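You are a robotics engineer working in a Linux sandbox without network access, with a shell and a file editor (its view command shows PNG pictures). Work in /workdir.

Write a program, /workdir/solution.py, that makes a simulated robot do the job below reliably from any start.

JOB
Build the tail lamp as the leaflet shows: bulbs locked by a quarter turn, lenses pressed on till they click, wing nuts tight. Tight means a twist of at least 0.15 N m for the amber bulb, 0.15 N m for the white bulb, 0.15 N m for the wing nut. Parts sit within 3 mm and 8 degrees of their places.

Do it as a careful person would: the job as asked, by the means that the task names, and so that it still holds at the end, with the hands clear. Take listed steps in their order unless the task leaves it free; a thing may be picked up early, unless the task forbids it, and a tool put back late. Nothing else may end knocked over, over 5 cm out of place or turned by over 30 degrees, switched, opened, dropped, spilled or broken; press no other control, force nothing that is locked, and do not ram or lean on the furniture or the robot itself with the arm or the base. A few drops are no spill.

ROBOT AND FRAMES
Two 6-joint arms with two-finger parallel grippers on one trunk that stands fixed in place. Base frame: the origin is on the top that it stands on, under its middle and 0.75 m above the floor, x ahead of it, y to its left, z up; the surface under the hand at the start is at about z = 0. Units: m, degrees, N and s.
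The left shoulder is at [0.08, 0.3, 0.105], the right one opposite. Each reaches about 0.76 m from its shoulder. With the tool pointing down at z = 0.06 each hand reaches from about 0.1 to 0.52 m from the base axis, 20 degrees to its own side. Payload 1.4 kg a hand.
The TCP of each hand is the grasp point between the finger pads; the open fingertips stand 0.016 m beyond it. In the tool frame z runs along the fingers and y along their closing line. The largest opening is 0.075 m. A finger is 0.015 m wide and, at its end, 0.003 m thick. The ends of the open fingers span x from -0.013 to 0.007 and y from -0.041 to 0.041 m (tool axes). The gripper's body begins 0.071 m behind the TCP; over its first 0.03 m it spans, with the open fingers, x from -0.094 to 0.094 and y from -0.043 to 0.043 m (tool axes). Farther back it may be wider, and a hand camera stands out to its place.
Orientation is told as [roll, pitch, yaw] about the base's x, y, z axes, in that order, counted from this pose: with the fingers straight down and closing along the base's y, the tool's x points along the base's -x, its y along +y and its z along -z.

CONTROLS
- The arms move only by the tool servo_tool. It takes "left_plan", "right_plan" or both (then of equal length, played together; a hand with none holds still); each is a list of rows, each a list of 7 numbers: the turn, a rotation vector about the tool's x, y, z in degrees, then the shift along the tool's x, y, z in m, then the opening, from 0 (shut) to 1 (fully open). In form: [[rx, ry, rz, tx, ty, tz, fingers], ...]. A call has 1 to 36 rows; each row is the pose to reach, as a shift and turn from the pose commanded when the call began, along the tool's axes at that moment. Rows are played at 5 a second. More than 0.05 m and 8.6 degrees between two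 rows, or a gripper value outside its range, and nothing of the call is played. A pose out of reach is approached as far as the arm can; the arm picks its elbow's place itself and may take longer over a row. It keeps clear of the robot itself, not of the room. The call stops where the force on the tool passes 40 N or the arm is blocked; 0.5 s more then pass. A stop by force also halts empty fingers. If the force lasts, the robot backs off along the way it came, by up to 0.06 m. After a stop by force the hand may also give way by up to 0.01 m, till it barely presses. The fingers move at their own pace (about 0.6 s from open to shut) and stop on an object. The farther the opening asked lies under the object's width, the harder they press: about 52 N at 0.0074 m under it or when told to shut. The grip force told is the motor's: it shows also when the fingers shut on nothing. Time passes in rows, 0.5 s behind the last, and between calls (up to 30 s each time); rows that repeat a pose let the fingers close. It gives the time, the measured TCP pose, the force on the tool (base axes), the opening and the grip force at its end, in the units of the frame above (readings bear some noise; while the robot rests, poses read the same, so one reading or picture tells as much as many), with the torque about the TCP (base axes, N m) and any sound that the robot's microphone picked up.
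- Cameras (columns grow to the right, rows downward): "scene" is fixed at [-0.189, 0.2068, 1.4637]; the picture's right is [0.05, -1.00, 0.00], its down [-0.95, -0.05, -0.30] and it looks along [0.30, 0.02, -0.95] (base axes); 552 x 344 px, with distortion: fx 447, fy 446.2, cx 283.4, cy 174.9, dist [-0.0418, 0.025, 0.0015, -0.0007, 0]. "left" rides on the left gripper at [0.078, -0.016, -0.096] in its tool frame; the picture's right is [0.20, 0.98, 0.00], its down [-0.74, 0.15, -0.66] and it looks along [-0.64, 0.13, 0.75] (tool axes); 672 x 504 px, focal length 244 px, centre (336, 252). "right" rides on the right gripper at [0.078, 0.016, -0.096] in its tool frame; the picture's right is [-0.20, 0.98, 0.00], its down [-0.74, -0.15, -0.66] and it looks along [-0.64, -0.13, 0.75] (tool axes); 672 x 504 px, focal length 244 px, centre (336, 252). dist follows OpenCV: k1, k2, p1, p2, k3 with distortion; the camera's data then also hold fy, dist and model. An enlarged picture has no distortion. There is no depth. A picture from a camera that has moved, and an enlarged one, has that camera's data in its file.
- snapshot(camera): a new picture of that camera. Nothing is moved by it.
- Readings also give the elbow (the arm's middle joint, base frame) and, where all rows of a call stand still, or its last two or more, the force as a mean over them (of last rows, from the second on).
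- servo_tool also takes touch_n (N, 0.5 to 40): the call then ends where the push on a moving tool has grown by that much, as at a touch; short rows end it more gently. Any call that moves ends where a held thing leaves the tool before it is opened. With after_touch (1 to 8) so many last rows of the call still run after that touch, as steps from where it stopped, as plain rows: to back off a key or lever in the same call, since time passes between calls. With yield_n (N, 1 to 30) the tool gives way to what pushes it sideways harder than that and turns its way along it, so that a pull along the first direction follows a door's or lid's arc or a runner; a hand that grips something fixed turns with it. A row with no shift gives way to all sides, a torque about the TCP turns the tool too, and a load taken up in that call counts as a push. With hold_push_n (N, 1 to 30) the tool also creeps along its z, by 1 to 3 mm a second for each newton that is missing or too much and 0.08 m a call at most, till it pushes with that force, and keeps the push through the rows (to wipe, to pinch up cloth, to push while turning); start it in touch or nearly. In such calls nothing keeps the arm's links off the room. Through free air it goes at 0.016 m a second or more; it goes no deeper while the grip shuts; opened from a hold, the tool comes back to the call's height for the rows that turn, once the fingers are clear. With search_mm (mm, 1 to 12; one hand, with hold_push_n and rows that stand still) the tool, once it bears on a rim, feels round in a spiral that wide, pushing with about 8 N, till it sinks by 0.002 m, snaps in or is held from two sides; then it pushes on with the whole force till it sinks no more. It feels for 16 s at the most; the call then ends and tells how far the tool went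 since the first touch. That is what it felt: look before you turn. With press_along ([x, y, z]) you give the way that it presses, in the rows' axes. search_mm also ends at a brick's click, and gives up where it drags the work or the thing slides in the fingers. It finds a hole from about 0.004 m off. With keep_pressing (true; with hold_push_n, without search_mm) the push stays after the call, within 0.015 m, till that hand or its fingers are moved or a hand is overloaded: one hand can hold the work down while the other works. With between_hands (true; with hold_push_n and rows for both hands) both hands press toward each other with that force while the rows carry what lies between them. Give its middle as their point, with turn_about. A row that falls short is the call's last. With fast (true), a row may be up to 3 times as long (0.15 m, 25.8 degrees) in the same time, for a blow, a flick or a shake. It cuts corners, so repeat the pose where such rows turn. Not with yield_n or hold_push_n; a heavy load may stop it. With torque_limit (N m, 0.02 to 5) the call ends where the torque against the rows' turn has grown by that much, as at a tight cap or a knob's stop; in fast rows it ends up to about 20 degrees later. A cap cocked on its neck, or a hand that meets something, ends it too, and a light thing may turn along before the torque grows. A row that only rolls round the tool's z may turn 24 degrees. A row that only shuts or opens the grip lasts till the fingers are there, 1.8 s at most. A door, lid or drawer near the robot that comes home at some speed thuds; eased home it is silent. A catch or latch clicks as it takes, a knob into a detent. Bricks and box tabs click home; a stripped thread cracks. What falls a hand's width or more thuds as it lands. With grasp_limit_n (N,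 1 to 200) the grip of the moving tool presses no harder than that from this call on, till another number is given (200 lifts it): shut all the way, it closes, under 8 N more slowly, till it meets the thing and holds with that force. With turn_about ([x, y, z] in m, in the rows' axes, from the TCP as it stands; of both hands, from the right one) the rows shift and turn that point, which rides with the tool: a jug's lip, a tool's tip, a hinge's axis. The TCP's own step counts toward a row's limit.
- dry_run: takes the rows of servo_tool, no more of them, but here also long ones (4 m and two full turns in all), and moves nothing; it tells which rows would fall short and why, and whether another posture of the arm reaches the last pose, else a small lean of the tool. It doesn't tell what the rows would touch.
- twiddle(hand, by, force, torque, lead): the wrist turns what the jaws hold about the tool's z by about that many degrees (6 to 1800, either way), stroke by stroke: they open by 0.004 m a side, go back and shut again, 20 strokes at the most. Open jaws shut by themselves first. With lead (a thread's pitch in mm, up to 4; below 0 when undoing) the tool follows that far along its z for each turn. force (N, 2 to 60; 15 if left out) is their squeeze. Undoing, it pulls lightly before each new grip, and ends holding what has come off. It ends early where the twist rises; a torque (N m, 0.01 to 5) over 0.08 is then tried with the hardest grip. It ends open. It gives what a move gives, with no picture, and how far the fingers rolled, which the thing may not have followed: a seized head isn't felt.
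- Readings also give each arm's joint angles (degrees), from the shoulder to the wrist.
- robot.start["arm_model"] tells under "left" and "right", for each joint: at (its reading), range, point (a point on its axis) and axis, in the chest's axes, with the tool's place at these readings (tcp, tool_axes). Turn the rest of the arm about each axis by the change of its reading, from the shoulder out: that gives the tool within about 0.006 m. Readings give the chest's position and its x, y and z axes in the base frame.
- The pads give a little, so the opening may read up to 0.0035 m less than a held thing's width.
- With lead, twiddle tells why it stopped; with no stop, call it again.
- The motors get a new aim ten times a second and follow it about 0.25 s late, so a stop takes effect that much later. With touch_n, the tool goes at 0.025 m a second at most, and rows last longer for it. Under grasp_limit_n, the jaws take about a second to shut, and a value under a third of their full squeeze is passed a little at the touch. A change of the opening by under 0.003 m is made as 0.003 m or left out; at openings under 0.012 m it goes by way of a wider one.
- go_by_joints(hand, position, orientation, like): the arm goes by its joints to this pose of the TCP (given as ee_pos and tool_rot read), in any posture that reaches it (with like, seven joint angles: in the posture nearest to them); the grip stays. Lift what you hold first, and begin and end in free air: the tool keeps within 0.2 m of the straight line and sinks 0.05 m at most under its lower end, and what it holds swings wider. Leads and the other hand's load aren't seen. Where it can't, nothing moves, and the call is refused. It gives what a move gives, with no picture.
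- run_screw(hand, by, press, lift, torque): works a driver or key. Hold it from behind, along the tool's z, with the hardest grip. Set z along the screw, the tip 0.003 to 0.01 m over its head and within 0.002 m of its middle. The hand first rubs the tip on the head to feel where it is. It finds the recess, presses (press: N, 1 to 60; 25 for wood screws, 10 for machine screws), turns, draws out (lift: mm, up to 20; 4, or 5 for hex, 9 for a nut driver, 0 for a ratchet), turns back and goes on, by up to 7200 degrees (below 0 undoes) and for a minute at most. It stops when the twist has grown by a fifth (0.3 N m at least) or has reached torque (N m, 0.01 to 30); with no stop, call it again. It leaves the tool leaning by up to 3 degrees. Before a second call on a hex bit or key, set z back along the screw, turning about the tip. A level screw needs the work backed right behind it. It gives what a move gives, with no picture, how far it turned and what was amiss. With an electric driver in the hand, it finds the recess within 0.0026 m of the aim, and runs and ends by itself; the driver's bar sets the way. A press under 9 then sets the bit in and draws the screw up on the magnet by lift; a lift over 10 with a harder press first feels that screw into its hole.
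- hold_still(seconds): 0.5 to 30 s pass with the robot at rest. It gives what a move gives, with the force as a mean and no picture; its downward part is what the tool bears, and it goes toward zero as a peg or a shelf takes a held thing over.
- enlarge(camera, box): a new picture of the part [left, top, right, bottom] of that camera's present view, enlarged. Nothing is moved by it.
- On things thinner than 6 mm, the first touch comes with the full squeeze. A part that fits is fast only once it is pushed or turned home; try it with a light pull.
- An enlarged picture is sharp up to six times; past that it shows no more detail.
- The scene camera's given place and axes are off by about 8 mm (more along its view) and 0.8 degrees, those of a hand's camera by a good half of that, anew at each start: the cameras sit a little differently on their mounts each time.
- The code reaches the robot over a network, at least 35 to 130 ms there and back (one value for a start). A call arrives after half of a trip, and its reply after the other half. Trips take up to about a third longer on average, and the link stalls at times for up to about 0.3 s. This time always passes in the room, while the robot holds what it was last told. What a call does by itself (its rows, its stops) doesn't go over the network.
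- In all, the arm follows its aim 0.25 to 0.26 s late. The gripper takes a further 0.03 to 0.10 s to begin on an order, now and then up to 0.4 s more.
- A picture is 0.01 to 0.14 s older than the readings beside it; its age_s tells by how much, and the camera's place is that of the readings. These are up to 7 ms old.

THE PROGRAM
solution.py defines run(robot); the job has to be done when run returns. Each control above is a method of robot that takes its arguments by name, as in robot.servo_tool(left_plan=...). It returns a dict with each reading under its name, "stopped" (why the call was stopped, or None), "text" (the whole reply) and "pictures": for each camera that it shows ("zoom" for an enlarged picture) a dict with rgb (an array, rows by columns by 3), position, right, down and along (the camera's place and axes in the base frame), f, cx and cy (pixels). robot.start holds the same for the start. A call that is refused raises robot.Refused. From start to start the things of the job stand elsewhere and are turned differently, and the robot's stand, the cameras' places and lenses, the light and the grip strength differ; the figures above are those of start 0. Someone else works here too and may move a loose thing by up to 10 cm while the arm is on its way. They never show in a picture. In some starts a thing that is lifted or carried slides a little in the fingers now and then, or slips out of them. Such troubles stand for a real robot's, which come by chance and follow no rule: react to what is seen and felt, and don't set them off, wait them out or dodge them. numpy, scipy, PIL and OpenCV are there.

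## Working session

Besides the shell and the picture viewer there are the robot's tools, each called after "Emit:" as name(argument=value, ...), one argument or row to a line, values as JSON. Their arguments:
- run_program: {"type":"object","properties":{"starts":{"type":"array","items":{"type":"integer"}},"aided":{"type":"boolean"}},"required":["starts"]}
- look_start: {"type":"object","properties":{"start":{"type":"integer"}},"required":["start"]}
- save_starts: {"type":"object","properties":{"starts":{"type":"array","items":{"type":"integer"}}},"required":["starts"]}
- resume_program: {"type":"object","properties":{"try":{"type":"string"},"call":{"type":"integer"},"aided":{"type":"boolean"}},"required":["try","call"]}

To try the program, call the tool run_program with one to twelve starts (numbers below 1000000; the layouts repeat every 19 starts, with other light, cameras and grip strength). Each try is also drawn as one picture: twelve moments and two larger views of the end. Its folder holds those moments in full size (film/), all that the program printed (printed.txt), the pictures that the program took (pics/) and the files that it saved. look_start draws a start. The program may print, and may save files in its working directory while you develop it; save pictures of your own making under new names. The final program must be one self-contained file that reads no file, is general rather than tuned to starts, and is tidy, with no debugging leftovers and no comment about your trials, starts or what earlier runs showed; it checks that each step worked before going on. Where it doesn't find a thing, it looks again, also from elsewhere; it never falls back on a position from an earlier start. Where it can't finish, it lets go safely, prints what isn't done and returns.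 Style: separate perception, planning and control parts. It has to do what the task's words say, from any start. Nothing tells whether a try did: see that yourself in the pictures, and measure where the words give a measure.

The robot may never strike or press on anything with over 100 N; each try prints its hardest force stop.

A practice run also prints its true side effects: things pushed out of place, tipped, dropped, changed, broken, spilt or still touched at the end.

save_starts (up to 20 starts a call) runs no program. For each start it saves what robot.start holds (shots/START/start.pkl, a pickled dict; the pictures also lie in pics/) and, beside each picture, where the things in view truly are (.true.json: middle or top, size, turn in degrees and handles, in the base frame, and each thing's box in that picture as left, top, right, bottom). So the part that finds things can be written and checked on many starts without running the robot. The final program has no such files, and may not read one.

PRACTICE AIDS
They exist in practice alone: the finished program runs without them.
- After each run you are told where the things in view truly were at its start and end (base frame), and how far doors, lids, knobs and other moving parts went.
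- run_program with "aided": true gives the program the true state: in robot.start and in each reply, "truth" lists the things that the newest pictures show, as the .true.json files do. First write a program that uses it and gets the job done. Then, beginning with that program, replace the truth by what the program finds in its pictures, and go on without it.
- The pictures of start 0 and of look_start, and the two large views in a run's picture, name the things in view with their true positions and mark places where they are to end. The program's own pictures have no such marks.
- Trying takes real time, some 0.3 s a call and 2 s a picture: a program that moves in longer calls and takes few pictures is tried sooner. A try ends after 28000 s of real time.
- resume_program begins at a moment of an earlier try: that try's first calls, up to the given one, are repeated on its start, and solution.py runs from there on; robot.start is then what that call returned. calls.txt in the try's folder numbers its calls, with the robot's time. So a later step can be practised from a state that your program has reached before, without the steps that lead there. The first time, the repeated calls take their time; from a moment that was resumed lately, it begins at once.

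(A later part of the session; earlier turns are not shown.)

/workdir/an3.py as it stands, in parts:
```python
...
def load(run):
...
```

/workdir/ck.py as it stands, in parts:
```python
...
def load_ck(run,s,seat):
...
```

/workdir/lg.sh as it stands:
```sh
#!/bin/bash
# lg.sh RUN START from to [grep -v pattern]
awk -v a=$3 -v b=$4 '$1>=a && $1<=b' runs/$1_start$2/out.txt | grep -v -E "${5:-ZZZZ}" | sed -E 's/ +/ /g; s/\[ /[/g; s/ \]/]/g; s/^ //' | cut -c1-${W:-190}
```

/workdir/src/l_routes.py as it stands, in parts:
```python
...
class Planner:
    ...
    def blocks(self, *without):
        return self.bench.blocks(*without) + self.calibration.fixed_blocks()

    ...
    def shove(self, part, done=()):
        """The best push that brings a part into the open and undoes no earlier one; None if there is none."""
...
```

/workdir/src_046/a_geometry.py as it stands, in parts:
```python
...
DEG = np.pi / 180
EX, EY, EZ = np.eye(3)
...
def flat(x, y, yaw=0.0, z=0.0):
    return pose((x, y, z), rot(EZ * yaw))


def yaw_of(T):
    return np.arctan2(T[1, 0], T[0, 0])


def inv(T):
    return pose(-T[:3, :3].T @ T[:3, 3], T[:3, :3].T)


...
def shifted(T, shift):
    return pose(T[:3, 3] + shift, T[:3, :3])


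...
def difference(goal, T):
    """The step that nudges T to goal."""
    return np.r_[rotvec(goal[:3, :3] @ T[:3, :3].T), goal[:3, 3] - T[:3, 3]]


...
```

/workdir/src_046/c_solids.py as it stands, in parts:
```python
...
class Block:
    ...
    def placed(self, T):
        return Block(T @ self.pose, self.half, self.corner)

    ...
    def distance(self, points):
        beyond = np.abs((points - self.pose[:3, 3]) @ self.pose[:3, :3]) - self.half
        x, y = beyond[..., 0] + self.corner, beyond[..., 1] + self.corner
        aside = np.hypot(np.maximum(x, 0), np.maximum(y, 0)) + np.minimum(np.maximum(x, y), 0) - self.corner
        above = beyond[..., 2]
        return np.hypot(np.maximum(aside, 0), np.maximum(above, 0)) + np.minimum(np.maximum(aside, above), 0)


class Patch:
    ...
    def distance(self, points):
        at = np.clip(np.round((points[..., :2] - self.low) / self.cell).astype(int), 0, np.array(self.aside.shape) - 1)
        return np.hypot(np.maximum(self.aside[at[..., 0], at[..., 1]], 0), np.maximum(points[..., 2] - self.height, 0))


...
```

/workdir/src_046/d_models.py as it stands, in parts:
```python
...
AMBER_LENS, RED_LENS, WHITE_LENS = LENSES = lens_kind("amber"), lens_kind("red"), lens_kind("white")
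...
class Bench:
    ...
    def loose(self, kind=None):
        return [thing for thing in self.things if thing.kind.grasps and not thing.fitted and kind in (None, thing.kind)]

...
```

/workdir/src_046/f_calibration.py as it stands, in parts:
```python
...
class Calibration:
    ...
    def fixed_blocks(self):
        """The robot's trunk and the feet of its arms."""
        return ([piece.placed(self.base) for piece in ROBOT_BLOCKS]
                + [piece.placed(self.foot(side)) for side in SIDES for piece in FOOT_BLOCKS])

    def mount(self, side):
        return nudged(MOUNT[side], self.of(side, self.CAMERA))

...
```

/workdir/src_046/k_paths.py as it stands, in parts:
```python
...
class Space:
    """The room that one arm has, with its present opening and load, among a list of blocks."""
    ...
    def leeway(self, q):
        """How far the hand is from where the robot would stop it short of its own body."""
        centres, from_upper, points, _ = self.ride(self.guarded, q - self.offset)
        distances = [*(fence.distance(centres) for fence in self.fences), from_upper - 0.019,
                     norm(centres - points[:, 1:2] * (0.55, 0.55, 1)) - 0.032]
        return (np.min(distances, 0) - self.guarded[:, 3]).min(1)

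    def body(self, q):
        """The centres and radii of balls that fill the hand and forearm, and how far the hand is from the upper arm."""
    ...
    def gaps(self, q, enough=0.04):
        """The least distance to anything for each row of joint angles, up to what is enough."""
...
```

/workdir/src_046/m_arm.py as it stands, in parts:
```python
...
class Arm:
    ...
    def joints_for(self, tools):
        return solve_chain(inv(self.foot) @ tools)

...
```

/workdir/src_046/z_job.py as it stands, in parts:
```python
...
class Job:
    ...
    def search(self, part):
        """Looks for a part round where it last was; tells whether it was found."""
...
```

```bash
cd /workdir; python3 sm.py 048; W=220 ./lg.sh 048 85 470 680 'settle|fit |review' | cut -c1-250 | head -90
```

```text
81(L5) [9@526] 572peck [12@899] 992peck END 1225 1930.2s rss360 real2090
82(L6) END 1241 2037.0s rss356 real2229
83(L7) END 1146 1810.6s rss361 real1939
84(L8) [4@264] 264shove 265<<servo_tool left hand out of reach, approached as far as the arm can: row 16 (row 16: the arm would meet the 265:come_down:the arm could not follow 267shove END 1232 2033.5s rss352 real2178
85(L9) [7@477] 481shove 485<<servo_tool stops so far: 1, the hardest at 61 N | stopped in row 15 (left hand): the force on the tool pass 485:come_down:stopped in row 15 (left hand): the force on the tool passed  486<<go_by_joints stops so far: 1, the hardest at 61 N 487<<servo_tool stops so far: 1, the hardest at 61 N 488<<servo_tool stops so far: 1, the hardest at 61 N 489<<servo_tool stops so far: 1, the hardest at 61 N 490<<servo_tool stops so far: 1, the hardest at 61 N 491<<servo_tool stops so far: 1, the hardest at 61 N 493search amber lens[- 494<<servo_tool stops so far: 1, the hardest at 61 N 495<<servo_tool stops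 so far: 1, the hardest at 61 N 497<<servo_tool stops so far: 1, the hardest at 61 N 498<<servo_tool stops so far: 1, the hardest at 61 N 499<<servo_tool stops so far: 1, the hardest at 61 N 500<<go_by_joints stops so far: 1, the hardest at 61 N 501<<servo_tool stops so far: 1, the hardest at 61 N 502<<servo_tool stops so far: 1, the hardest at 61 N 504<<servo_tool stops so far: 1, the hardest at 61 N 505<<servo_tool stops so far: 1, the hardest at 61 N 506<<go_by_joints stops so far: 1, the hardest at 61 N 507<<servo_tool stops so far: 1, the hardest at 61 N 508<<servo_tool stops so far: 1, the hardest at 61 N 509<<servo_tool stops so far: 1, the hardest at 61 N 511search_everywhere a 512<<servo_tool stops so far: 1, the hardest at 61 N 513<<servo_tool stops so far: 1, the hardest at 61 N 514<<go_by_joints stops so far: 1, the hardest at 61 N 515<<servo_tool stops 
86(L10) [0@85] 96:come_down:the fingers did not get down beside the seal 135:perform:the way is out of reach [9@666] 693peck 705peck [12@984] 1022<<servo_tool stopped in row 6 (right hand): the held thing left the tool; the commanded pose is now the measu 1022:sink:stopped in row 6 (right hand): the held thing left the tool; 1028search wing nut[-13 END 1260 2015.9s rss342 real2209
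87(L11) [8@498] 504search guard[ 203 - [12@937] 1201<<servo_tool stopped in row 2 (right hand): the held thing left the tool; the commanded pose is now the measu 1201:stroke:stopped in row 2 (right hand): the held thing left the tool; END 1232 2007.5s rss363 real2149
88(L12) [9@550] 585peck 600peck [12@952] 1225unseen END 1235 1946.7s rss365 real2085
90(L14) [2@172] 182:come_down:the reflector is not where it was 191search reflector[-1 END 1176 1888.8s rss351 real2006
472 718.3 resists left white bulb[0 -62 58] -> True
472 718.3 ST resists l tcp [-1.9 -63.9 75.5] w 24.8 slack [-1.4 0.3 -0.3 -1.5 -0.9 6.2] F [1.4 0.1 0.3] T [0.09 0.04 0.63]
475 722.4 stroke white bulb[0 -62 58] white bulb y-0.062 2.356 -> (left True)
477 722.4 inspect left white bulb[0 -62 58] 0.0015 -> [1.6 -0.1 -69. 0.6 -61.6 34.8]
477 722.4 CHECKPOINT seat7 rss 377
477 722.4 >> fill amber lens y0.062
477 722.4 next_move -> SHOVE amber lens[-263 -124 25] left [-52. -30. 0.] q [-54. -24. 148. 57. -1. -55.]
477 722.4 >> examine amber lens[-263 -124 25] left SHOVE amber lens[-263 -124 25] left [-52. -30. 0.] q [-54. -24. 148. 57. -1. -55.]
481 728.2 next_move -> SHOVE amber lens[-264 -122 25] left [-52. -30. 0.] q [-54. -25. 148. 57. -1. -55.]
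481 728.2 >> perform SHOVE amber lens[-264 -122 25] left [-52. -30. 0.] q [-54. -25. 148. 57. -1. -55.] amber lens y0.062
485 737.9 << servo_tool stops so far: 1, the hardest at 61 N | stopped in row 15 (left hand): the force on the tool passed its limit at 61 N (the readings are from after the stop); the commanded pose is now the measured 
485 737.9 !! come_down stopped in row 15 (left hand): the force on the tool passed its limit at 61 N (the readings are from after the stop); the commanded pose is now the measured one
485 737.9 !! shove stopped in row 15 (left hand): the force on the tool passed its limit at 61 N (the readings are from after the stop); the commanded pose is now the measured one
485 737.9 !! perform stopped in row 15 (left hand): the force on the tool passed its limit at 61 N (the readings are from after the stop); the commanded pose is now the measured one
485 737.9 >> recover amber lens y0.062
486 738.6 << go_by_joints stops so far: 1, the hardest at 61 N
487 739.6 << servo_tool stops so far: 1, the hardest at 61 N
488 741.2 << servo_tool stops so far: 1, the hardest at 61 N
489 742.3 << servo_tool stops so far: 1, the hardest at 61 N
490 743.5 << servo_tool stops so far: 1, the hardest at 61 N
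490 743.5 back_off left -> None
490 743.5 ST back_off l tcp [-235. -112.8 112.5] w 0.0 slack [-0.6 0.3 -1.1 0.7 -0. -0.7] F [-0.7 2.8 -4.3] T [-0.08 -0.05 -0.03]
490 743.5 next_move -> SHOVE amber lens[-264 -120 25] left [-52. -30. 0.] q [-52. -24. 149. 57. -1. -53.]
490 743.5 >> examine amber lens[-264 -120 25] left SHOVE amber lens[-264 -120 25] left [-52. -30. 0.] q [-52. -24. 149. 57. -1. -53.]
491 746.5 << servo_tool stops so far: 1, the hardest at 61 N
493 746.5 >> search amber lens[-264 -120 25]
494 752.3 << servo_tool stops so far: 1, the hardest at 61 N
495 756.0 << servo_tool stops so far: 1, the hardest at 61 N
497 760.9 << servo_tool stops so far: 1, the hardest at 61 N
498 765.5 << servo_tool stops so far: 1, the hardest at 61 N
499 767.3 << servo_tool stops so far: 1, the hardest at 61 N
500 768.0 << go_by_joints stops so far: 1, the hardest at 61 N
501 772.9 << servo_tool stops so far: 1, the hardest at 61 N
502 777.0 << servo_tool stops so far: 1, the hardest at 61 N
503 777.0 look_for amber lens (. .) . -> amber lens[-342 -165 25]
503 777.0 search -> True
503 777.0 next_move -> None
503 777.0 >> examine amber lens[-342 -165 25] left None
504 783.0 << servo_tool stops so far: 1, the hardest at 61 N
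505 786.9 << servo_tool stops so far: 1, the hardest at 61 N
506 787.7 << go_by_joints stops so far: 1, the hardest at 61 N
507 792.5 << servo_tool stops so far: 1, the hardest at 61 N
508 797.1 << servo_tool stops so far: 1, the hardest at 61 N
509 798.5 << servo_tool stops so far: 1, the hardest at 61 N
511 798.5 next_move -> None
511 798.5 >> examine amber lens[-341 -165 25] right None
511 798.5 next_move -> None
511 798.5 >> search_everywhere amber lens
512 805.7 << servo_tool stops so far: 1, the hardest at 61 N
513 809.3 << servo_tool stops so far: 1, the hardest at 61 N
514 810.0 << go_by_joints stops so far: 1, the hardest at 61 N
515 813.8 << servo_tool stops so far: 1, the hardest at 61 N
516 814.6 << go_by_joints stops so far: 1, the hardest at 61 N
517 819.1 << servo_tool stops so far: 1, the hardest at 61 N
518 819.9 << servo_tool stops so far: 1, the hardest at 61 N
520 821.8 << servo_tool stops so far: 1, the hardest at 61 N
522 823.6 << servo_tool stops so far: 1, the hardest at 61 N
524 825.4 << servo_tool stops so far: 1, the hardest at 61 N
526 827.2 << servo_tool stops so far: 1, the hardest at 61 N
528 829.1 << servo_tool stops so far: 1, the hardest at 61 N
530 833.7 << servo_tool stops so far: 1, the hardest at 61 N
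531 834.6 << servo_tool stops so far: 1, the hardest at 61 N
533 836.5 << servo_tool stops so far: 1, the hardest at 61 N
535 838.5 << servo_tool stops so far: 1, the hardest at 61 N
537 840.3 << servo_tool stops so far: 1, the hardest at 61 N
539 842.2 << servo_tool stops so far: 1, the hardest at 61 N
541 845.1 << servo_tool stops so far: 1, the hardest at 61 N
543 845.9 << go_by_joints stops so far: 1, the hardest at 61 N
544 850.6 << servo_tool stops so far: 1, the hardest at 61 N
545 851.3 << servo_tool stops so far: 1, the hardest at 61 N
547 853.1 << servo_tool stops so far: 1, the hardest at 61 N
549 855.0 << servo_tool stops so far: 1, the hardest at 61 N
551 856.8 << servo_tool stops so far: 1, the hardest at 61 N
553 858.6 << servo_tool stops so far: 1, the hardest at 61 N
555 860.5 << servo_tool stops so far: 1, the hardest at 61 N
557 865.1 << servo_tool stops so far: 1, the hardest at 61 N
558 866.0 << servo_tool stops so far: 1, the hardest at 61 N
560 868.0 << servo_tool stops so far: 1, the hardest at 61 N
562 869.9 << servo_tool stops so far: 1, the hardest at 61 N
564 871.7 << servo_tool stops so far: 1, the hardest at 61 N
566 873.5 << servo_tool stops so far: 1, the hardest at 61 N
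568 876.4 << servo_tool stops so far: 1, the hardest at 61 N
569 876.4 look_for leaflet . . -> leaflet[281 34 132]
569 876.4 look_for guard . . -> guard[93 -275 32]
569 876.4 look_for bulb holder . . -> bulb holder[2 296 8]
569 876.4 look_for seal rest . . -> seal rest[126 115 6]
569 876.4 look_for amber lens . . -> amber lens[-340 -166 25]
569 876.4 look_for red lens . . -> red lens[-24 -385 25]
569 876.4 look_for white lens . . -> white lens[-113 -128 25]
569 876.4 look_for wing nut . . -> wing nut[-166 -31 7]
```

```bash
cd /workdir && sed -i "s/r'\\\\s\*(left|right|chest|clock|truth)'/r'\\\\s*(left|right|chest|clock|truth|stops so far)'/" exp/h.py && grep -n "stops so far" exp/h.py | cut -c1-80; sed -n '478,492p' runs/048_start85/calls.txt | cut -c1-260; W=220 ./lg.sh 048 85 477 493 'xxxx' | grep -v 'stops so far' | cut -c1-200; ls runs/048_start85/pics | awk -F_ '$1>=480 && $1<=520' | grep png | head -20; cat show.py | head -30
```

```text
17:            extra=[l for l in r.get('text','').split('\n') if name not in('sn
478 725.1 s go_by_joints
479 728.2 s servo_tool
480 728.3 s snapshot
481 728.5 s enlarge
482 732.1 s servo_tool
483 734.2 s servo_tool
484 734.3 s enlarge
485 737.9 s servo_tool
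486 738.6 s go_by_joints
487 739.6 s servo_tool
488 741.2 s servo_tool
489 742.3 s servo_tool
490 743.5 s servo_tool
491 746.5 s servo_tool
492 746.6 s snapshot
477 722.4 fit white_bulb 132 0.95 [1.17 -0.91 0. 0.27 -0.08 0.28]
477 722.4 inspect left white bulb[0 -62 58] 0.0015 -> [1.6 -0.1 -69. 0.6 -61.6 34.8]
477 722.4 CHECKPOINT seat7 rss 377
477 722.4 >> fill amber lens y0.062
477 722.4 next_move -> SHOVE amber lens[-263 -124 25] left [-52. -30. 0.] q [-54. -24. 148. 57. -1. -55.]
477 722.4 >> examine amber lens[-263 -124 25] left SHOVE amber lens[-263 -124 25] left [-52. -30. 0.] q [-54. -24. 148. 57. -1. -55.]
480 728.2 fit housing 18 0.94 [0.15 -0.01 -0. -0.13 0.19 0.13]
480 728.2 fit amber_lens 140 0.94 [0. 0. -0.05 -0.66 1.42 0.]
480 728.2 fit white_lens 29 1.0 [0. 0. -0.03 -0.32 0.33 0.]
480 728.2 review . . -> ()
481 728.2 fit amber_lens 289 1.0 [0.2 0.13 0.06 -0.18 -0.11 0.83]
481 728.2 next_move -> SHOVE amber lens[-264 -122 25] left [-52. -30. 0.] q [-54. -25. 148. 57. -1. -55.]
481 728.2 >> perform SHOVE amber lens[-264 -122 25] left [-52. -30. 0.] q [-54. -25. 148. 57. -1. -55.] amber lens y0.062
484 734.2 fit amber_lens 287 0.88 [0.33 1.2 0.64 0.47 2.13 -2.25]
485 737.9 !! come_down stopped in row 15 (left hand): the force on the tool passed its limit at 61 N (the readings are from after the stop); the commanded pose is now the measured one
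485 737.9 !! shove stopped in row 15 (left hand): the force on the tool passed its limit at 61 N (the readings are from after the stop); the commanded pose is now the measured one
485 737.9 !! perform stopped in row 15 (left hand): the force on the tool passed its limit at 61 N (the readings are from after the stop); the commanded pose is now the measured one
485 737.9 >> recover amber lens y0.062
490 743.5 back_off left -> None
490 743.5 ST back_off l tcp [-235. -112.8 112.5] w 0.0 slack [-0.6 0.3 -1.1 0.7 -0. -0.7] F [-0.7 2.8 -4.3] T [-0.08 -0.05 -0.03]
490 743.5 next_move -> SHOVE amber lens[-264 -120 25] left [-52. -30. 0.] q [-52. -24. 149. 57. -1. -53.]
490 743.5 >> examine amber lens[-264 -120 25] left SHOVE amber lens[-264 -120 25] left [-52. -30. 0.] q [-52. -24. 149. 57. -1. -53.]
492 746.5 fit housing 23 0.96 [0.09 -0.04 0.01 0. 0.14 0.19]
492 746.5 fit amber_lens 135 0.0 [0. 0. 0. 0. 0. 0.]
492 746.5 review . . -> (amber lens[-264 -120 25])
493 746.5 fit amber_lens 308 0.0 [0. 0. 0. 0. 0. 0.]
493 746.5 fit amber_lens 253 0.0 [0. 0. 0. 0. 0. 0.]
493 746.5 fit amber_lens 302 0.0 [0. 0. 0. 0. 0. 0.]
493 746.5 fit amber_lens 301 0.0 [0. 0. 0. 0. 0. 0.]
493 746.5 fit amber_lens 248 0.0 [0. 0. 0. 0. 0. 0.]
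493 746.5 fit amber_lens 364 0.0 [0. 0. 0. 0. 0. 0.]
493 746.5 fit amber_lens 308 0.0 [0. 0. 0. 0. 0. 0.]
493 746.5 >> search amber lens[-264 -120 25]
480_zoom.png
481_zoom.png
485_zoom.png
486_zoom.png
489_zoom.png
490_zoom.png
499_zoom.png
510_zoom.png
"""python3 show.py RUN START cols scale n1 n2-n3 ... [raw] -> tmp/a.png : recorded pictures with the fitted outlines"""
from lib import *
ALLK={k.name:k for k in STOCK+[LAMP]}
def records(run,s): return pickle.load(open(f'/workdir/runs/{run}_start{s}/rec.pkl','rb'))
def view_of(run,s,r):
    rgb=cv2.imread(f'/workdir/runs/{run}_start{s}/r{r["n"]:04d}.jpg')[...,::-1]
    return View(dict(rgb=rgb,f=r['f'],cx=r['c'][0]+.5,cy=r['c'][1]+.5),r['cam'],[(a,eval(b)) for a,b in r['grip']])
def scene_of(r): return [(a,eval(b)) for a,b in r['scene']]
def pic(run,s,n,R=None,raw=False):
    R=[r for r in (R or records(run,s)) if r['n']==n];v=view_of(run,s,R[0]);sc=672/v.rgb.shape[1]
    im=cv2.resize(v.rgb.astype(np.uint8),None,fx=sc,fy=sc,interpolation=cv2.INTER_CUBIC);last={}
    for r in R:
        k=(r['name'],tuple(np.round(r['T'][:3,3],2)))
        if k not in last or r['score']>last[k]['score']+.15: last[k]=r
    for r in last.values():
        if not raw: draw(view_of(run,s,r),r['out'],eval(r['solids']),scene_of(r),sc,im=im)
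    cv2.putText(im,f'{s}:{n} '+' '.join(f"{r['name'][:9]} {r['score']:.2f}" for r in last.values()),(3,18),0,.6,(255,0,255),2);return im
if __name__=='__main__':
    a=sys.argv[1:];raw='raw' in a;a=[x for x in a if x!='raw'];run,s0,cols,sc=a[0],a[1],int(a[2]),float(a[3]);ims=[]
    for p in a[4:]:
        s=s0
        if ':' in p: s,p=p.split(':')
        R=records(run,s);lo,hi=map(int,(p.split('-')*2)[:2])
        ims+=[pic(run,s,n,R,raw) for n in sorted({r['n'] for r in R if lo<=r['n']<=hi})]
    grid(ims,cols,sc=sc);print(len(ims))
```

```bash
cd /workdir && python3 show.py 048 85 2 1 480 481 484 492
```

```text
4
```

View /workdir/tmp/a.png

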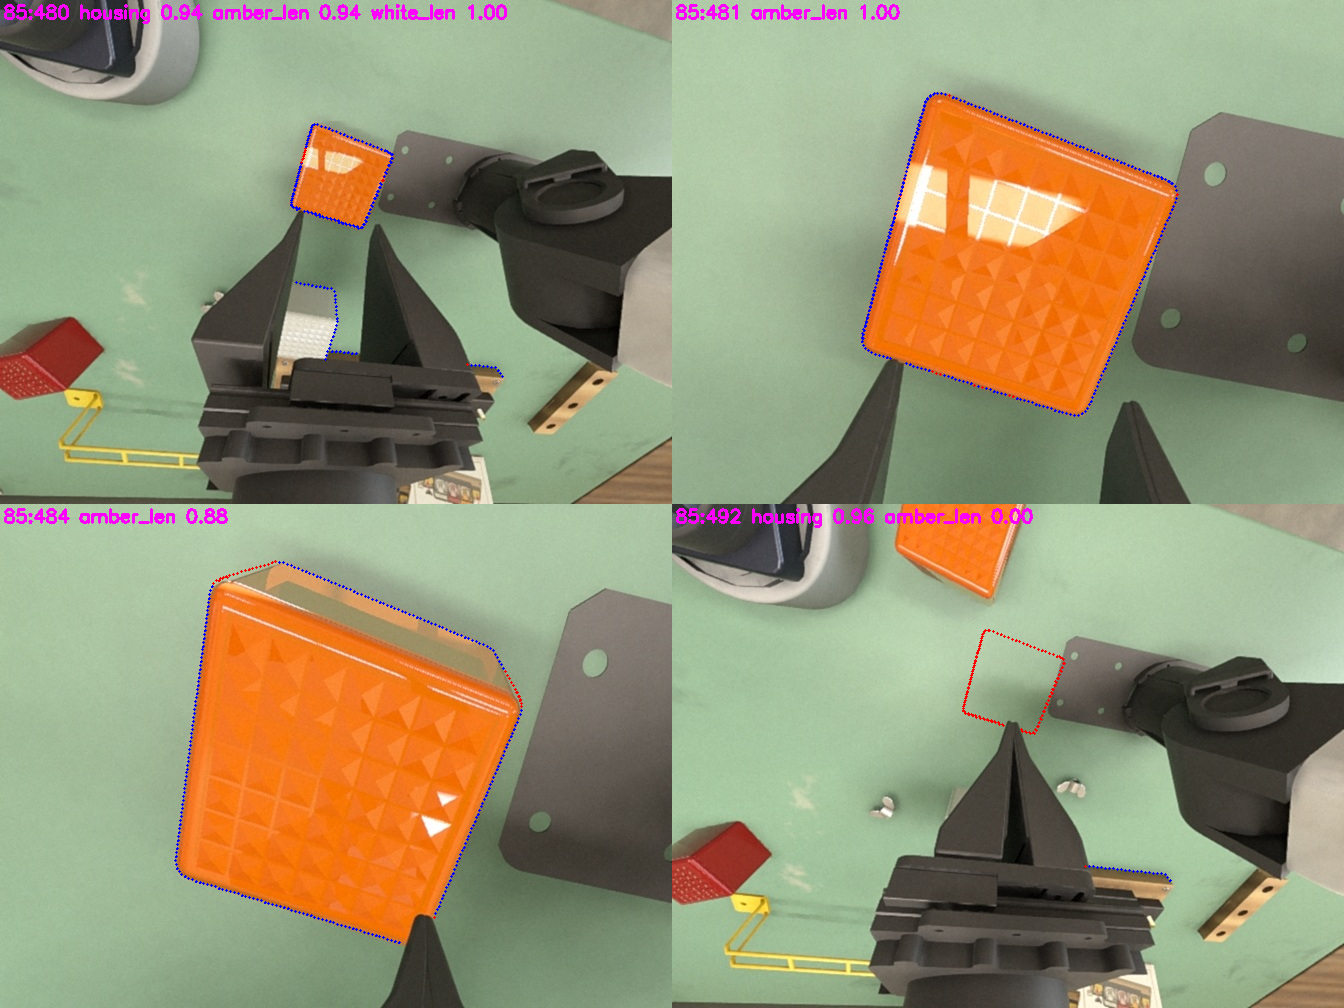

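```bash
cd /workdir && cat > t74.py <<'E'
from ck import *
cal,bench,arms,pl=load_ck('048',85,7)
part=bench.loose(AMBER_LENS)[0];print(part.middle,yaw_of(part.pose)/DEG)
R=pickle.load(open('runs/048_start85/rec.pkl','rb'))
r=[r for r in R if r['n']==481][0];part.pose=flat(*r['out'][:2,3],yaw_of(r['out']))
m=pl.shove(part);a=m.arm;a.correction=np.eye(4);print(m.way,m.cost,np.round(m.start*[1,1,1,1e3],2))
sp=Space(a,pl.blocks(),0.0)
lens=[b.placed(part.pose) for b in part.kind.blocks]
for h in (.035,.018,.01,.005,0):
    T=shifted(m.start,EZ*h);q=a.joints_for(T)[None];c,rad,fu=sp.body(q)
    print(h,np.round(q[0]/DEG,1),'gap',np.round(sp.gaps(q)*1e3,1),'lens',round((lens[0].distance(c[0])-rad).min()*1e3,1),'leeway',np.round(sp.leeway(q)*1e3,1),'upper',np.round(fu*1e3,1),'fixed',[round((b.distance(c[0])-rad).min()*1e3,1) for b in cal.fixed_blocks()][:5])
r=[r for r in R if r['n']==484][0];tool=r['cam']@inv(cal.mount('left'));print(np.round(difference(tool,m.start)*np.r_[[57.3]*3,[1e3]*3],1));print(r['T'],r['out'])
E
python3 t74.py
```

```text
[-0.26 -0.12  0.03] 82.32764188590156
[-0.05 -0.03  0.  ] -1.3149901459710602 [[  -1.      0.      0.   -221.29]
 [   0.      1.      0.    -97.41]
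 [   0.      0.     -1.     20.  ]
 [   0.      0.      0.   1000.  ]]
0.035 [-53.5 -27.6 141.7  66.5  -0.7 -54.5] gap [4.4] lens 4.4 leeway [17.] upper [11.9] fixed [np.float64(102.6), np.float64(92.6), np.float64(29.8), np.float64(56.8), np.float64(8.0)]
0.018 [-53.5 -26.6 145.1  62.1  -0.7 -54.6] gap [3.8] lens 3.8 leeway [16.6] upper [8.3] fixed [np.float64(94.0), np.float64(92.6), np.float64(16.4), np.float64(44.7), np.float64(7.9)]
0.01 [-53.6 -26.  146.7  59.9  -0.7 -54.6] gap [3.8] lens 3.8 leeway [16.7] upper [7.9] fixed [np.float64(90.7), np.float64(92.6), np.float64(12.9), np.float64(39.9), np.float64(7.8)]
0.005 [-53.6 -25.6 147.7  58.5  -0.7 -54.6] gap [3.6] lens 3.6 leeway [16.8] upper [8.2] fixed [np.float64(88.8), np.float64(92.6), np.float64(11.8), np.float64(37.2), np.float64(7.8)]
0 [-53.6 -25.1 148.6  57.   -0.7 -54.7] gap [3.6] lens 3.6 leeway [14.6] upper [8.8] fixed [np.float64(87.1), np.float64(92.6), np.float64(11.0), np.float64(34.9), np.float64(7.7)]
[ -1.2   4.6   0.4 -14.3  -0.2  44.5]
[[ 0.13 -0.99  0.   -0.26]
 [ 0.99  0.13  0.   -0.12]
 [ 0.    0.    1.    0.  ]
 [ 0.    0.    0.    1.  ]] [[ 0.12 -0.99  0.02 -0.26]
 [ 0.99  0.12 -0.01 -0.12]
 [ 0.    0.02  1.   -0.  ]
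 [ 0.    0.    0.    1.  ]]
```

```bash
cd /workdir && cat > t75.py <<'E'
import glob,re,numpy as np,collections
S=collections.defaultdict(list)
for f in glob.glob('runs/04[078]_start*/out.txt'):
    for l in open(f):
        m=re.search(r'ST (\w+) .*slack \[([^\]]*)\]',l)
        if m: S[m[1]].append(np.abs(np.array(m[2].split(),float)))
for k in('come_down','put_down','line_up','back_off','close_on','shove'):
    a=np.array(S[k]);print(k,len(a),'p99',np.round(np.percentile(a,99,0),1),'max',a.max(0))
E
python3 t75.py; grep -h "out of reach, app" runs/04[5-8]*/out.txt | cut -c1-330; W=220 ./lg.sh 048 86 85 140 'review' | cut -c1-220 | grep -v 'fit \(refl\|guard\|leaf\|white\|amber\|red\|bulb\|seal_rest\|wing\)' | head -60;  W=220 ./lg.sh 048 87 1190 1232 'review|fit wing' | cut -c1-220 | head -30
```

```text
come_down 498 p99 [0.5 1.8 0.5 0.5 0.5 0.4] max [1.  2.  1.9 1.1 1.1 0.5]
put_down 136 p99 [0.5 1.9 1.7 1.4 0.7 1. ] max [0.7 2.1 2.1 1.4 0.9 1. ]
line_up 418 p99 [0.4 0.3 0.3 0.3 0.4 0.3] max [0.4 0.4 0.3 0.5 0.5 0.5]
back_off 114 p99 [0.6 1.9 1.6 1.4 0.2 1.2] max [0.8 2.1 1.7 1.5 1.1 1.3]
close_on 1349 p99 [0.5 1.5 0.3 0.7 0.5 0.4] max [0.8 1.8 1.  1.  1.7 0.7]
shove 7 p99 [0.5 1.8 1.3 1.2 0.9 1.1] max [0.5 1.8 1.3 1.2 0.9 1.1]
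  97  190.3    << servo_tool left hand out of reach, approached as far as the arm can: row 19 (row 19: the arm would meet the other arm; short by 0.009 m and 3.0 degrees)
 265  409.6    << servo_tool left hand out of reach, approached as far as the arm can: row 16 (row 16: the arm would meet the robot's body; short by 0.017 m and 4.0 degrees)
85 138.4 CHECKPOINT seat0 rss 342
85 138.4 >> fill seal y0.0
85 138.4 next_move -> HOP seal[126 115 14] right g1 final=True cost 1.0 to [0. 0. 0. 0. 0. 37.] q [32. 53. 52. 68. -5. 32.]
85 138.4 >> examine seal[126 115 14] right HOP seal[126 115 14] right g1 final=True cost 1.0 to [0. 0. 0. 0. 0. 37.] q [32. 53. 52. 68. -5. 32.]
87 144.4 fit housing 222 0.95 [0.02 -0.07 -0.01 1.03 -0.77 0.73]
87 144.4 fit seal 378 0.76 [0. 0. -0.2 -0.9 -0.48 0.]
88 144.4 fit seal 550 0.85 [-0.02 0.02 0.02 0.83 -0.39 0.95]
88 144.4 next_move -> HOP seal[126 114 14] right g1 final=True cost 1.1 to [0. 0. 0. 0. 0. 37.] q [32. 53. 52. 68. -5. 32.]
88 144.4 >> perform HOP seal[126 114 14] right g1 final=True cost 1.1 to [0. 0. 0. 0. 0. 37.] q [32. 53. 52. 68. -5. 32.] seal y0.0
91 152.1 fit seal 567 0.83 [-0.03 0.16 0.02 -0.92 0.71 -0.03]
96 159.4 settle [0.1 170. -0. 122.3 84.1 25.2] -> False
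96 159.4 !! come_down the fingers did not get down beside the seal
96 159.4 !! perform the fingers did not get down beside the seal
96 159.4 >> recover seal y0.0
99 163.2 back_off right -> None
99 163.2 ST back_off r tcp [120. 83.7 51.1] w 26.5 slack [-0.1 1.6 -1.3 1.2 0. 0.] F [-10.1 -7. -2.7] T [0.06 -0.06 0.01]
99 163.2 next_move -> HOP seal[125 115 14] left g5 final=True cost 1.9 to [0. 0. 0. 0. 0. 37.] q [-34. 56. 45. 71. 5. -33.]
99 163.2 >> examine seal[125 115 14] left HOP seal[125 115 14] left g5 final=True cost 1.9 to [0. 0. 0. 0. 0. 37.] q [-34. 56. 45. 71. 5. -33.]
105 178.5 fit housing 175 0.99 [0.07 0.44 -0. 1.02 -0.73 0.11]
105 178.5 fit seal 320 0.8 [0. 0. 0.07 1. -0.19 0.]
106 178.5 fit seal 537 0.86 [0.03 0.18 -0. -1.08 -0.04 0.46]
106 178.5 next_move -> HOP seal[125 115 14] left g5 final=True cost 2.1 to [0. 0. 0. 0. 0. 37.] q [-34. 57. 44. 72. 5. -33.]
106 178.5 >> perform HOP seal[125 115 14] left g5 final=True cost 2.1 to [0. 0. 0. 0. 0. 37.] q [-34. 57. 44. 72. 5. -33.] seal y0.0
109 184.5 fit seal 558 0.85 [-0.09 0.12 0.03 -0.69 -0.06 0.51]
114 191.4 settle [-0. 170. 0. 121.5 145.8 25.2] -> False
114 191.4 come_down left seal[124 115 14] [-0. 170. 0. 122.2 145.9 25.2] 0.026 -> None
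114 191.4 ST come_down l tcp [122.9 146.5 24.5] w 26.5 slack [-0.3 -0.2 0.2 0.6 -0. -0.2] F [-1. 1. 0.7] T [-0.05 -0.01 0.01]
115 193.2 close_on left seal[124 115 14] . 30 -> None
115 193.2 ST close_on l tcp [122.2 146.2 24.3] w 13.9 slack [-0.2 -0.2 0.3 0.4 -0. -0.2] F [-0.8 0.7 -0.4] T [-0.08 -0.06 -0.02]
118 198.2 fit housing 560 0.95 [0.06 -0.09 0.01 -0.48 -0.58 -0.16]
119 198.2 fit seal 504 0.9 [-0.94 0.06 0.22 0.21 -0.18 -0.15]
119 198.2 fit seal 503 0.91 [-0.95 0.07 0.22 0.22 -0.18 -0.17]
122 202.3 fit housing 490 0.94 [-0.09 -0.05 0.07 0.37 0.8 0.1]
123 202.3 fit seal 513 0.89 [-0.87 0.17 0.27 0.11 -0.19 -0.13]
123 202.3 fit seal 513 0.9 [-0.9 0.18 0.25 0.15 -0.2 -0.19]
125 205.2 settle [0.5 170.1 0.8 -2. 30.8 56.1] . -> True
126 205.2 fit housing 477 0.94 [0.02 -0.05 -0.03 -0.06 0.08 0.04]
127 205.2 fit seal 512 0.91 [-0.89 0.12 0.25 0.1 -0.19 -0.12]
127 205.2 fit seal 512 0.92 [-0.91 0.11 0.24 0.13 -0.2 -0.16]
127 205.2 settle [0.4 170.2 0.9 -2. 30.8 56.1] . -> True
127 205.2 line_up left seal y0.0 [0. 0. 0. 0. 0. 41.] -> None
127 205.2 ST line_up l tcp [-1.8 30.9 55.5] w 13.9 slack [0.3 0.2 -0.3 0.5 0.3 -0.1] F [2.8 -5.8 1.6] T [-0.02 0.03 -0.02] load [-0.1 -0.1 -0.2 0.2 -0.1 43.3] raw 43.0 rawtcp 56.0
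128 207.8 sink left 0.007 . -> 0.002498
128 207.8 ST sink l tcp [-2. 31. 53.1] w 13.9 slack [0.3 1.7 -0.1 0.3 0.2 0.] F [-2.3 3.1 1.1] T [0. 0.05 0.] load [0.2 0.1 -0.1 0. 0. 40.8] raw 40.1 rawtcp 53.3
129 208.9 push left 3 . 0.4 -> None
129 208.9 ST push l tcp [-2.1 31.3 52.1] w 13.9 slack [-0. 2.2 0.5 0.2 0.3 -0.] F [-2.2 3.9 2.3] T [-0.05 0. 0.01] load [0.3 0.2 -0.2 -0.1 0.4 39.7] raw 38.9 rawtcp 52.2
130 210.3 push left 6 . 0.4 -> None
130 210.3 ST push l tcp [-2.4 31.1 51.4] w 13.9 slack [0. 3.4 1. 0.5 0.5 0.1] F [0. 0.4 7.2] T [0.18 0.07 -0.01] load [0.4 0.2 -0.2 -0.4 0.2 39.] raw 38.2 rawtcp 51.5
131 211.7 push left 10 . 0.4 -> None
131 211.7 ST push l tcp [-3.1 31.3 49.6] w 13.9 slack [0. 4.5 1.9 0.6 0.9 0.2] F [-3.4 4.4 10.9] T [-0.22 -0.07 0.06] load [0.6 0.3 -0.3 -1.2 0.4 37.] raw 36.2 rawtcp 49.7
132 213.1 push left 16 . 0.4 -> None
132 213.1 ST push l tcp [-3.9 31.4 48.5] w 13.9 slack [0. 6.9 2.6 1.2 1.4 0.2] F [0.3 -0.2 18.9] T [-0.2 -0.01 0.03] load [0.8 0.4 -0.4 -2.1 0.5 35.8] raw 35.0 rawtcp 48.6
133 214.5 push left 22 . 0.4 -> None
133 214.5 ST push l tcp [-5.3 32.2 46.6] w 13.9 slack [0. 8.5 4.5 0.8 1.9 0.3] F [-1.5 3.2 23.1] T [-0.36 -0.1 0.04] load [1.3 0.7 -0.5 -3.5 1.4 33.6] raw 32.9 rawtcp 46.8
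133 214.5 goes_in left seal y0.0 . -> True
133 214.5 ST goes_in l tcp [-5.3 32.2 46.6] w 13.9 slack [0. 8.5 4.5 0.8 1.9 0.3] F [-1.5 3.2 23.1] T [-0.36 -0.1 0.04] load [1.3 0.7 -0.5 -3.5 1.4 33.6] raw 32.9 rawtcp 46.8
135 218.5 !! perform the way is out of reach
135 218.5 >> recover seal y0.0
139 224.7 back_off left -> None
139 224.7 ST back_off l tcp [-8.8 43.4 77.1] w 22.1 slack [-0.1 -1.9 1. -0.8 0.1 0.1] F [6.2 -8.9 2.4] T [0.04 0.05 0.]
1192 1946.5 stroke wing nut[0 -126 44] wing nut y-0.126 3.142 -> (right False)
1195 1954.4 fit housing 330 0.85 [0.16 -0.09 0.01 -0.3 -0.19 -0.04]
1196 1954.4 measure_heading right wing nut[0 -126 44] -> -0.1191
1198 1957.6 settle [-120.4 106.4 25.6 0.5 -131.8 55.3] -> True
1199 1959.2 close_on right wing nut[0 -126 44] . 30 -> None
1199 1959.2 ST close_on r tcp [0.3 -130.8 56.4] w 12.0 slack [0.4 0.3 0.3 -0.3 0.2 0.2] F [1.6 0. 3.] T [-0.04 0.03 0.06]
1200 1965.3 << servo_tool stopped in row 18 (right hand): the torque grew by the amount asked; the commanded pose is now the measured one
1201 1966.1 << servo_tool stopped in row 2 (right hand): the held thing left the tool; the commanded pose is now the measured one
1201 1966.1 !! stroke stopped in row 2 (right hand): the held thing left the tool; the commanded pose is now the measured one
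1201 1966.1 !! fasten stopped in row 2 (right hand): the held thing left the tool; the commanded pose is now the measured one
1201 1966.1 >> recover wing nut y-0.126
1205 1970.8 back_off right -> None
1205 1970.8 ST back_off r tcp [3.3 -131.8 92.] w 0.0 slack [0. -1.4 -1.3 1.2 -0. 0.] F [-0.3 0.4 -3.5] T [0.02 -0.08 0.]
1205 1970.8 >> reconsider wing nut[0 -126 44] wing nut y-0.126
1207 1973.2 fit housing 325 0.93 [0.04 -0.17 -0.07 0.08 -0.01 -0.02]
1208 1973.2 inspect right wing nut[0 -126 44] 0.003 -> [-0. -0. -139. 0.2 -125.9 35.6]
1208 1973.2 >> fasten wing nut[0 -126 44] wing nut y-0.126
1210 1976.4 fit housing 321 0.94 [0.11 -0.02 -0.08 0.17 -0.89 0.03]
1211 1976.4 measure_heading right wing nut[0 -126 44] -> -0.008585
1213 1979.6 settle [-53.4 147.4 21.4 -3.8 -131. 55.4] -> True
1214 1981.2 close_on right wing nut[0 -126 44] . 30 -> None
1214 1981.2 ST close_on r tcp [-3.8 -131.2 55.3] w 12.5 slack [-0.3 0.3 0.2 -0.2 0.4 0.3] F [1.4 1.6 1.9] T [-0.2 -0.05 0.06]
1215 1983.8 << servo_tool stopped in row 8 (right hand): the torque grew by the amount asked; the commanded pose is now the measured one
1217 1987.2 resists right wing nut[0 -126 44] -> True
1217 1987.2 ST resists r tcp [-5.7 -128.5 56.7] w 12.5 slack [0.6 -1.1 0.7 2. -1.7 4.8] F [6.2 3. 1.7] T [0.08 0.11 0.6]
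1220 1991.3 stroke wing nut[0 -126 44] wing nut y-0.126 3.142 -> (right True)
1221 1991.3 fit housing 314 0.97 [0.07 -0.01 0.09 0.64 -0.15 0.37]
1222 1991.3 inspect right wing nut[0 -126 44] 0.0015 -> [0. 0. 34.1 0.1 -126.1 35.6]
1227 1998.7 back_off right -> None
1227 1998.7 ST back_off r tcp [-15.8 -137.7 113.3] w 20.3 slack [0. -1.1 0.7 1.3 0. -0.1] F [4. 3.6 2.3] T [0.04 -0.11 -0.01]
```

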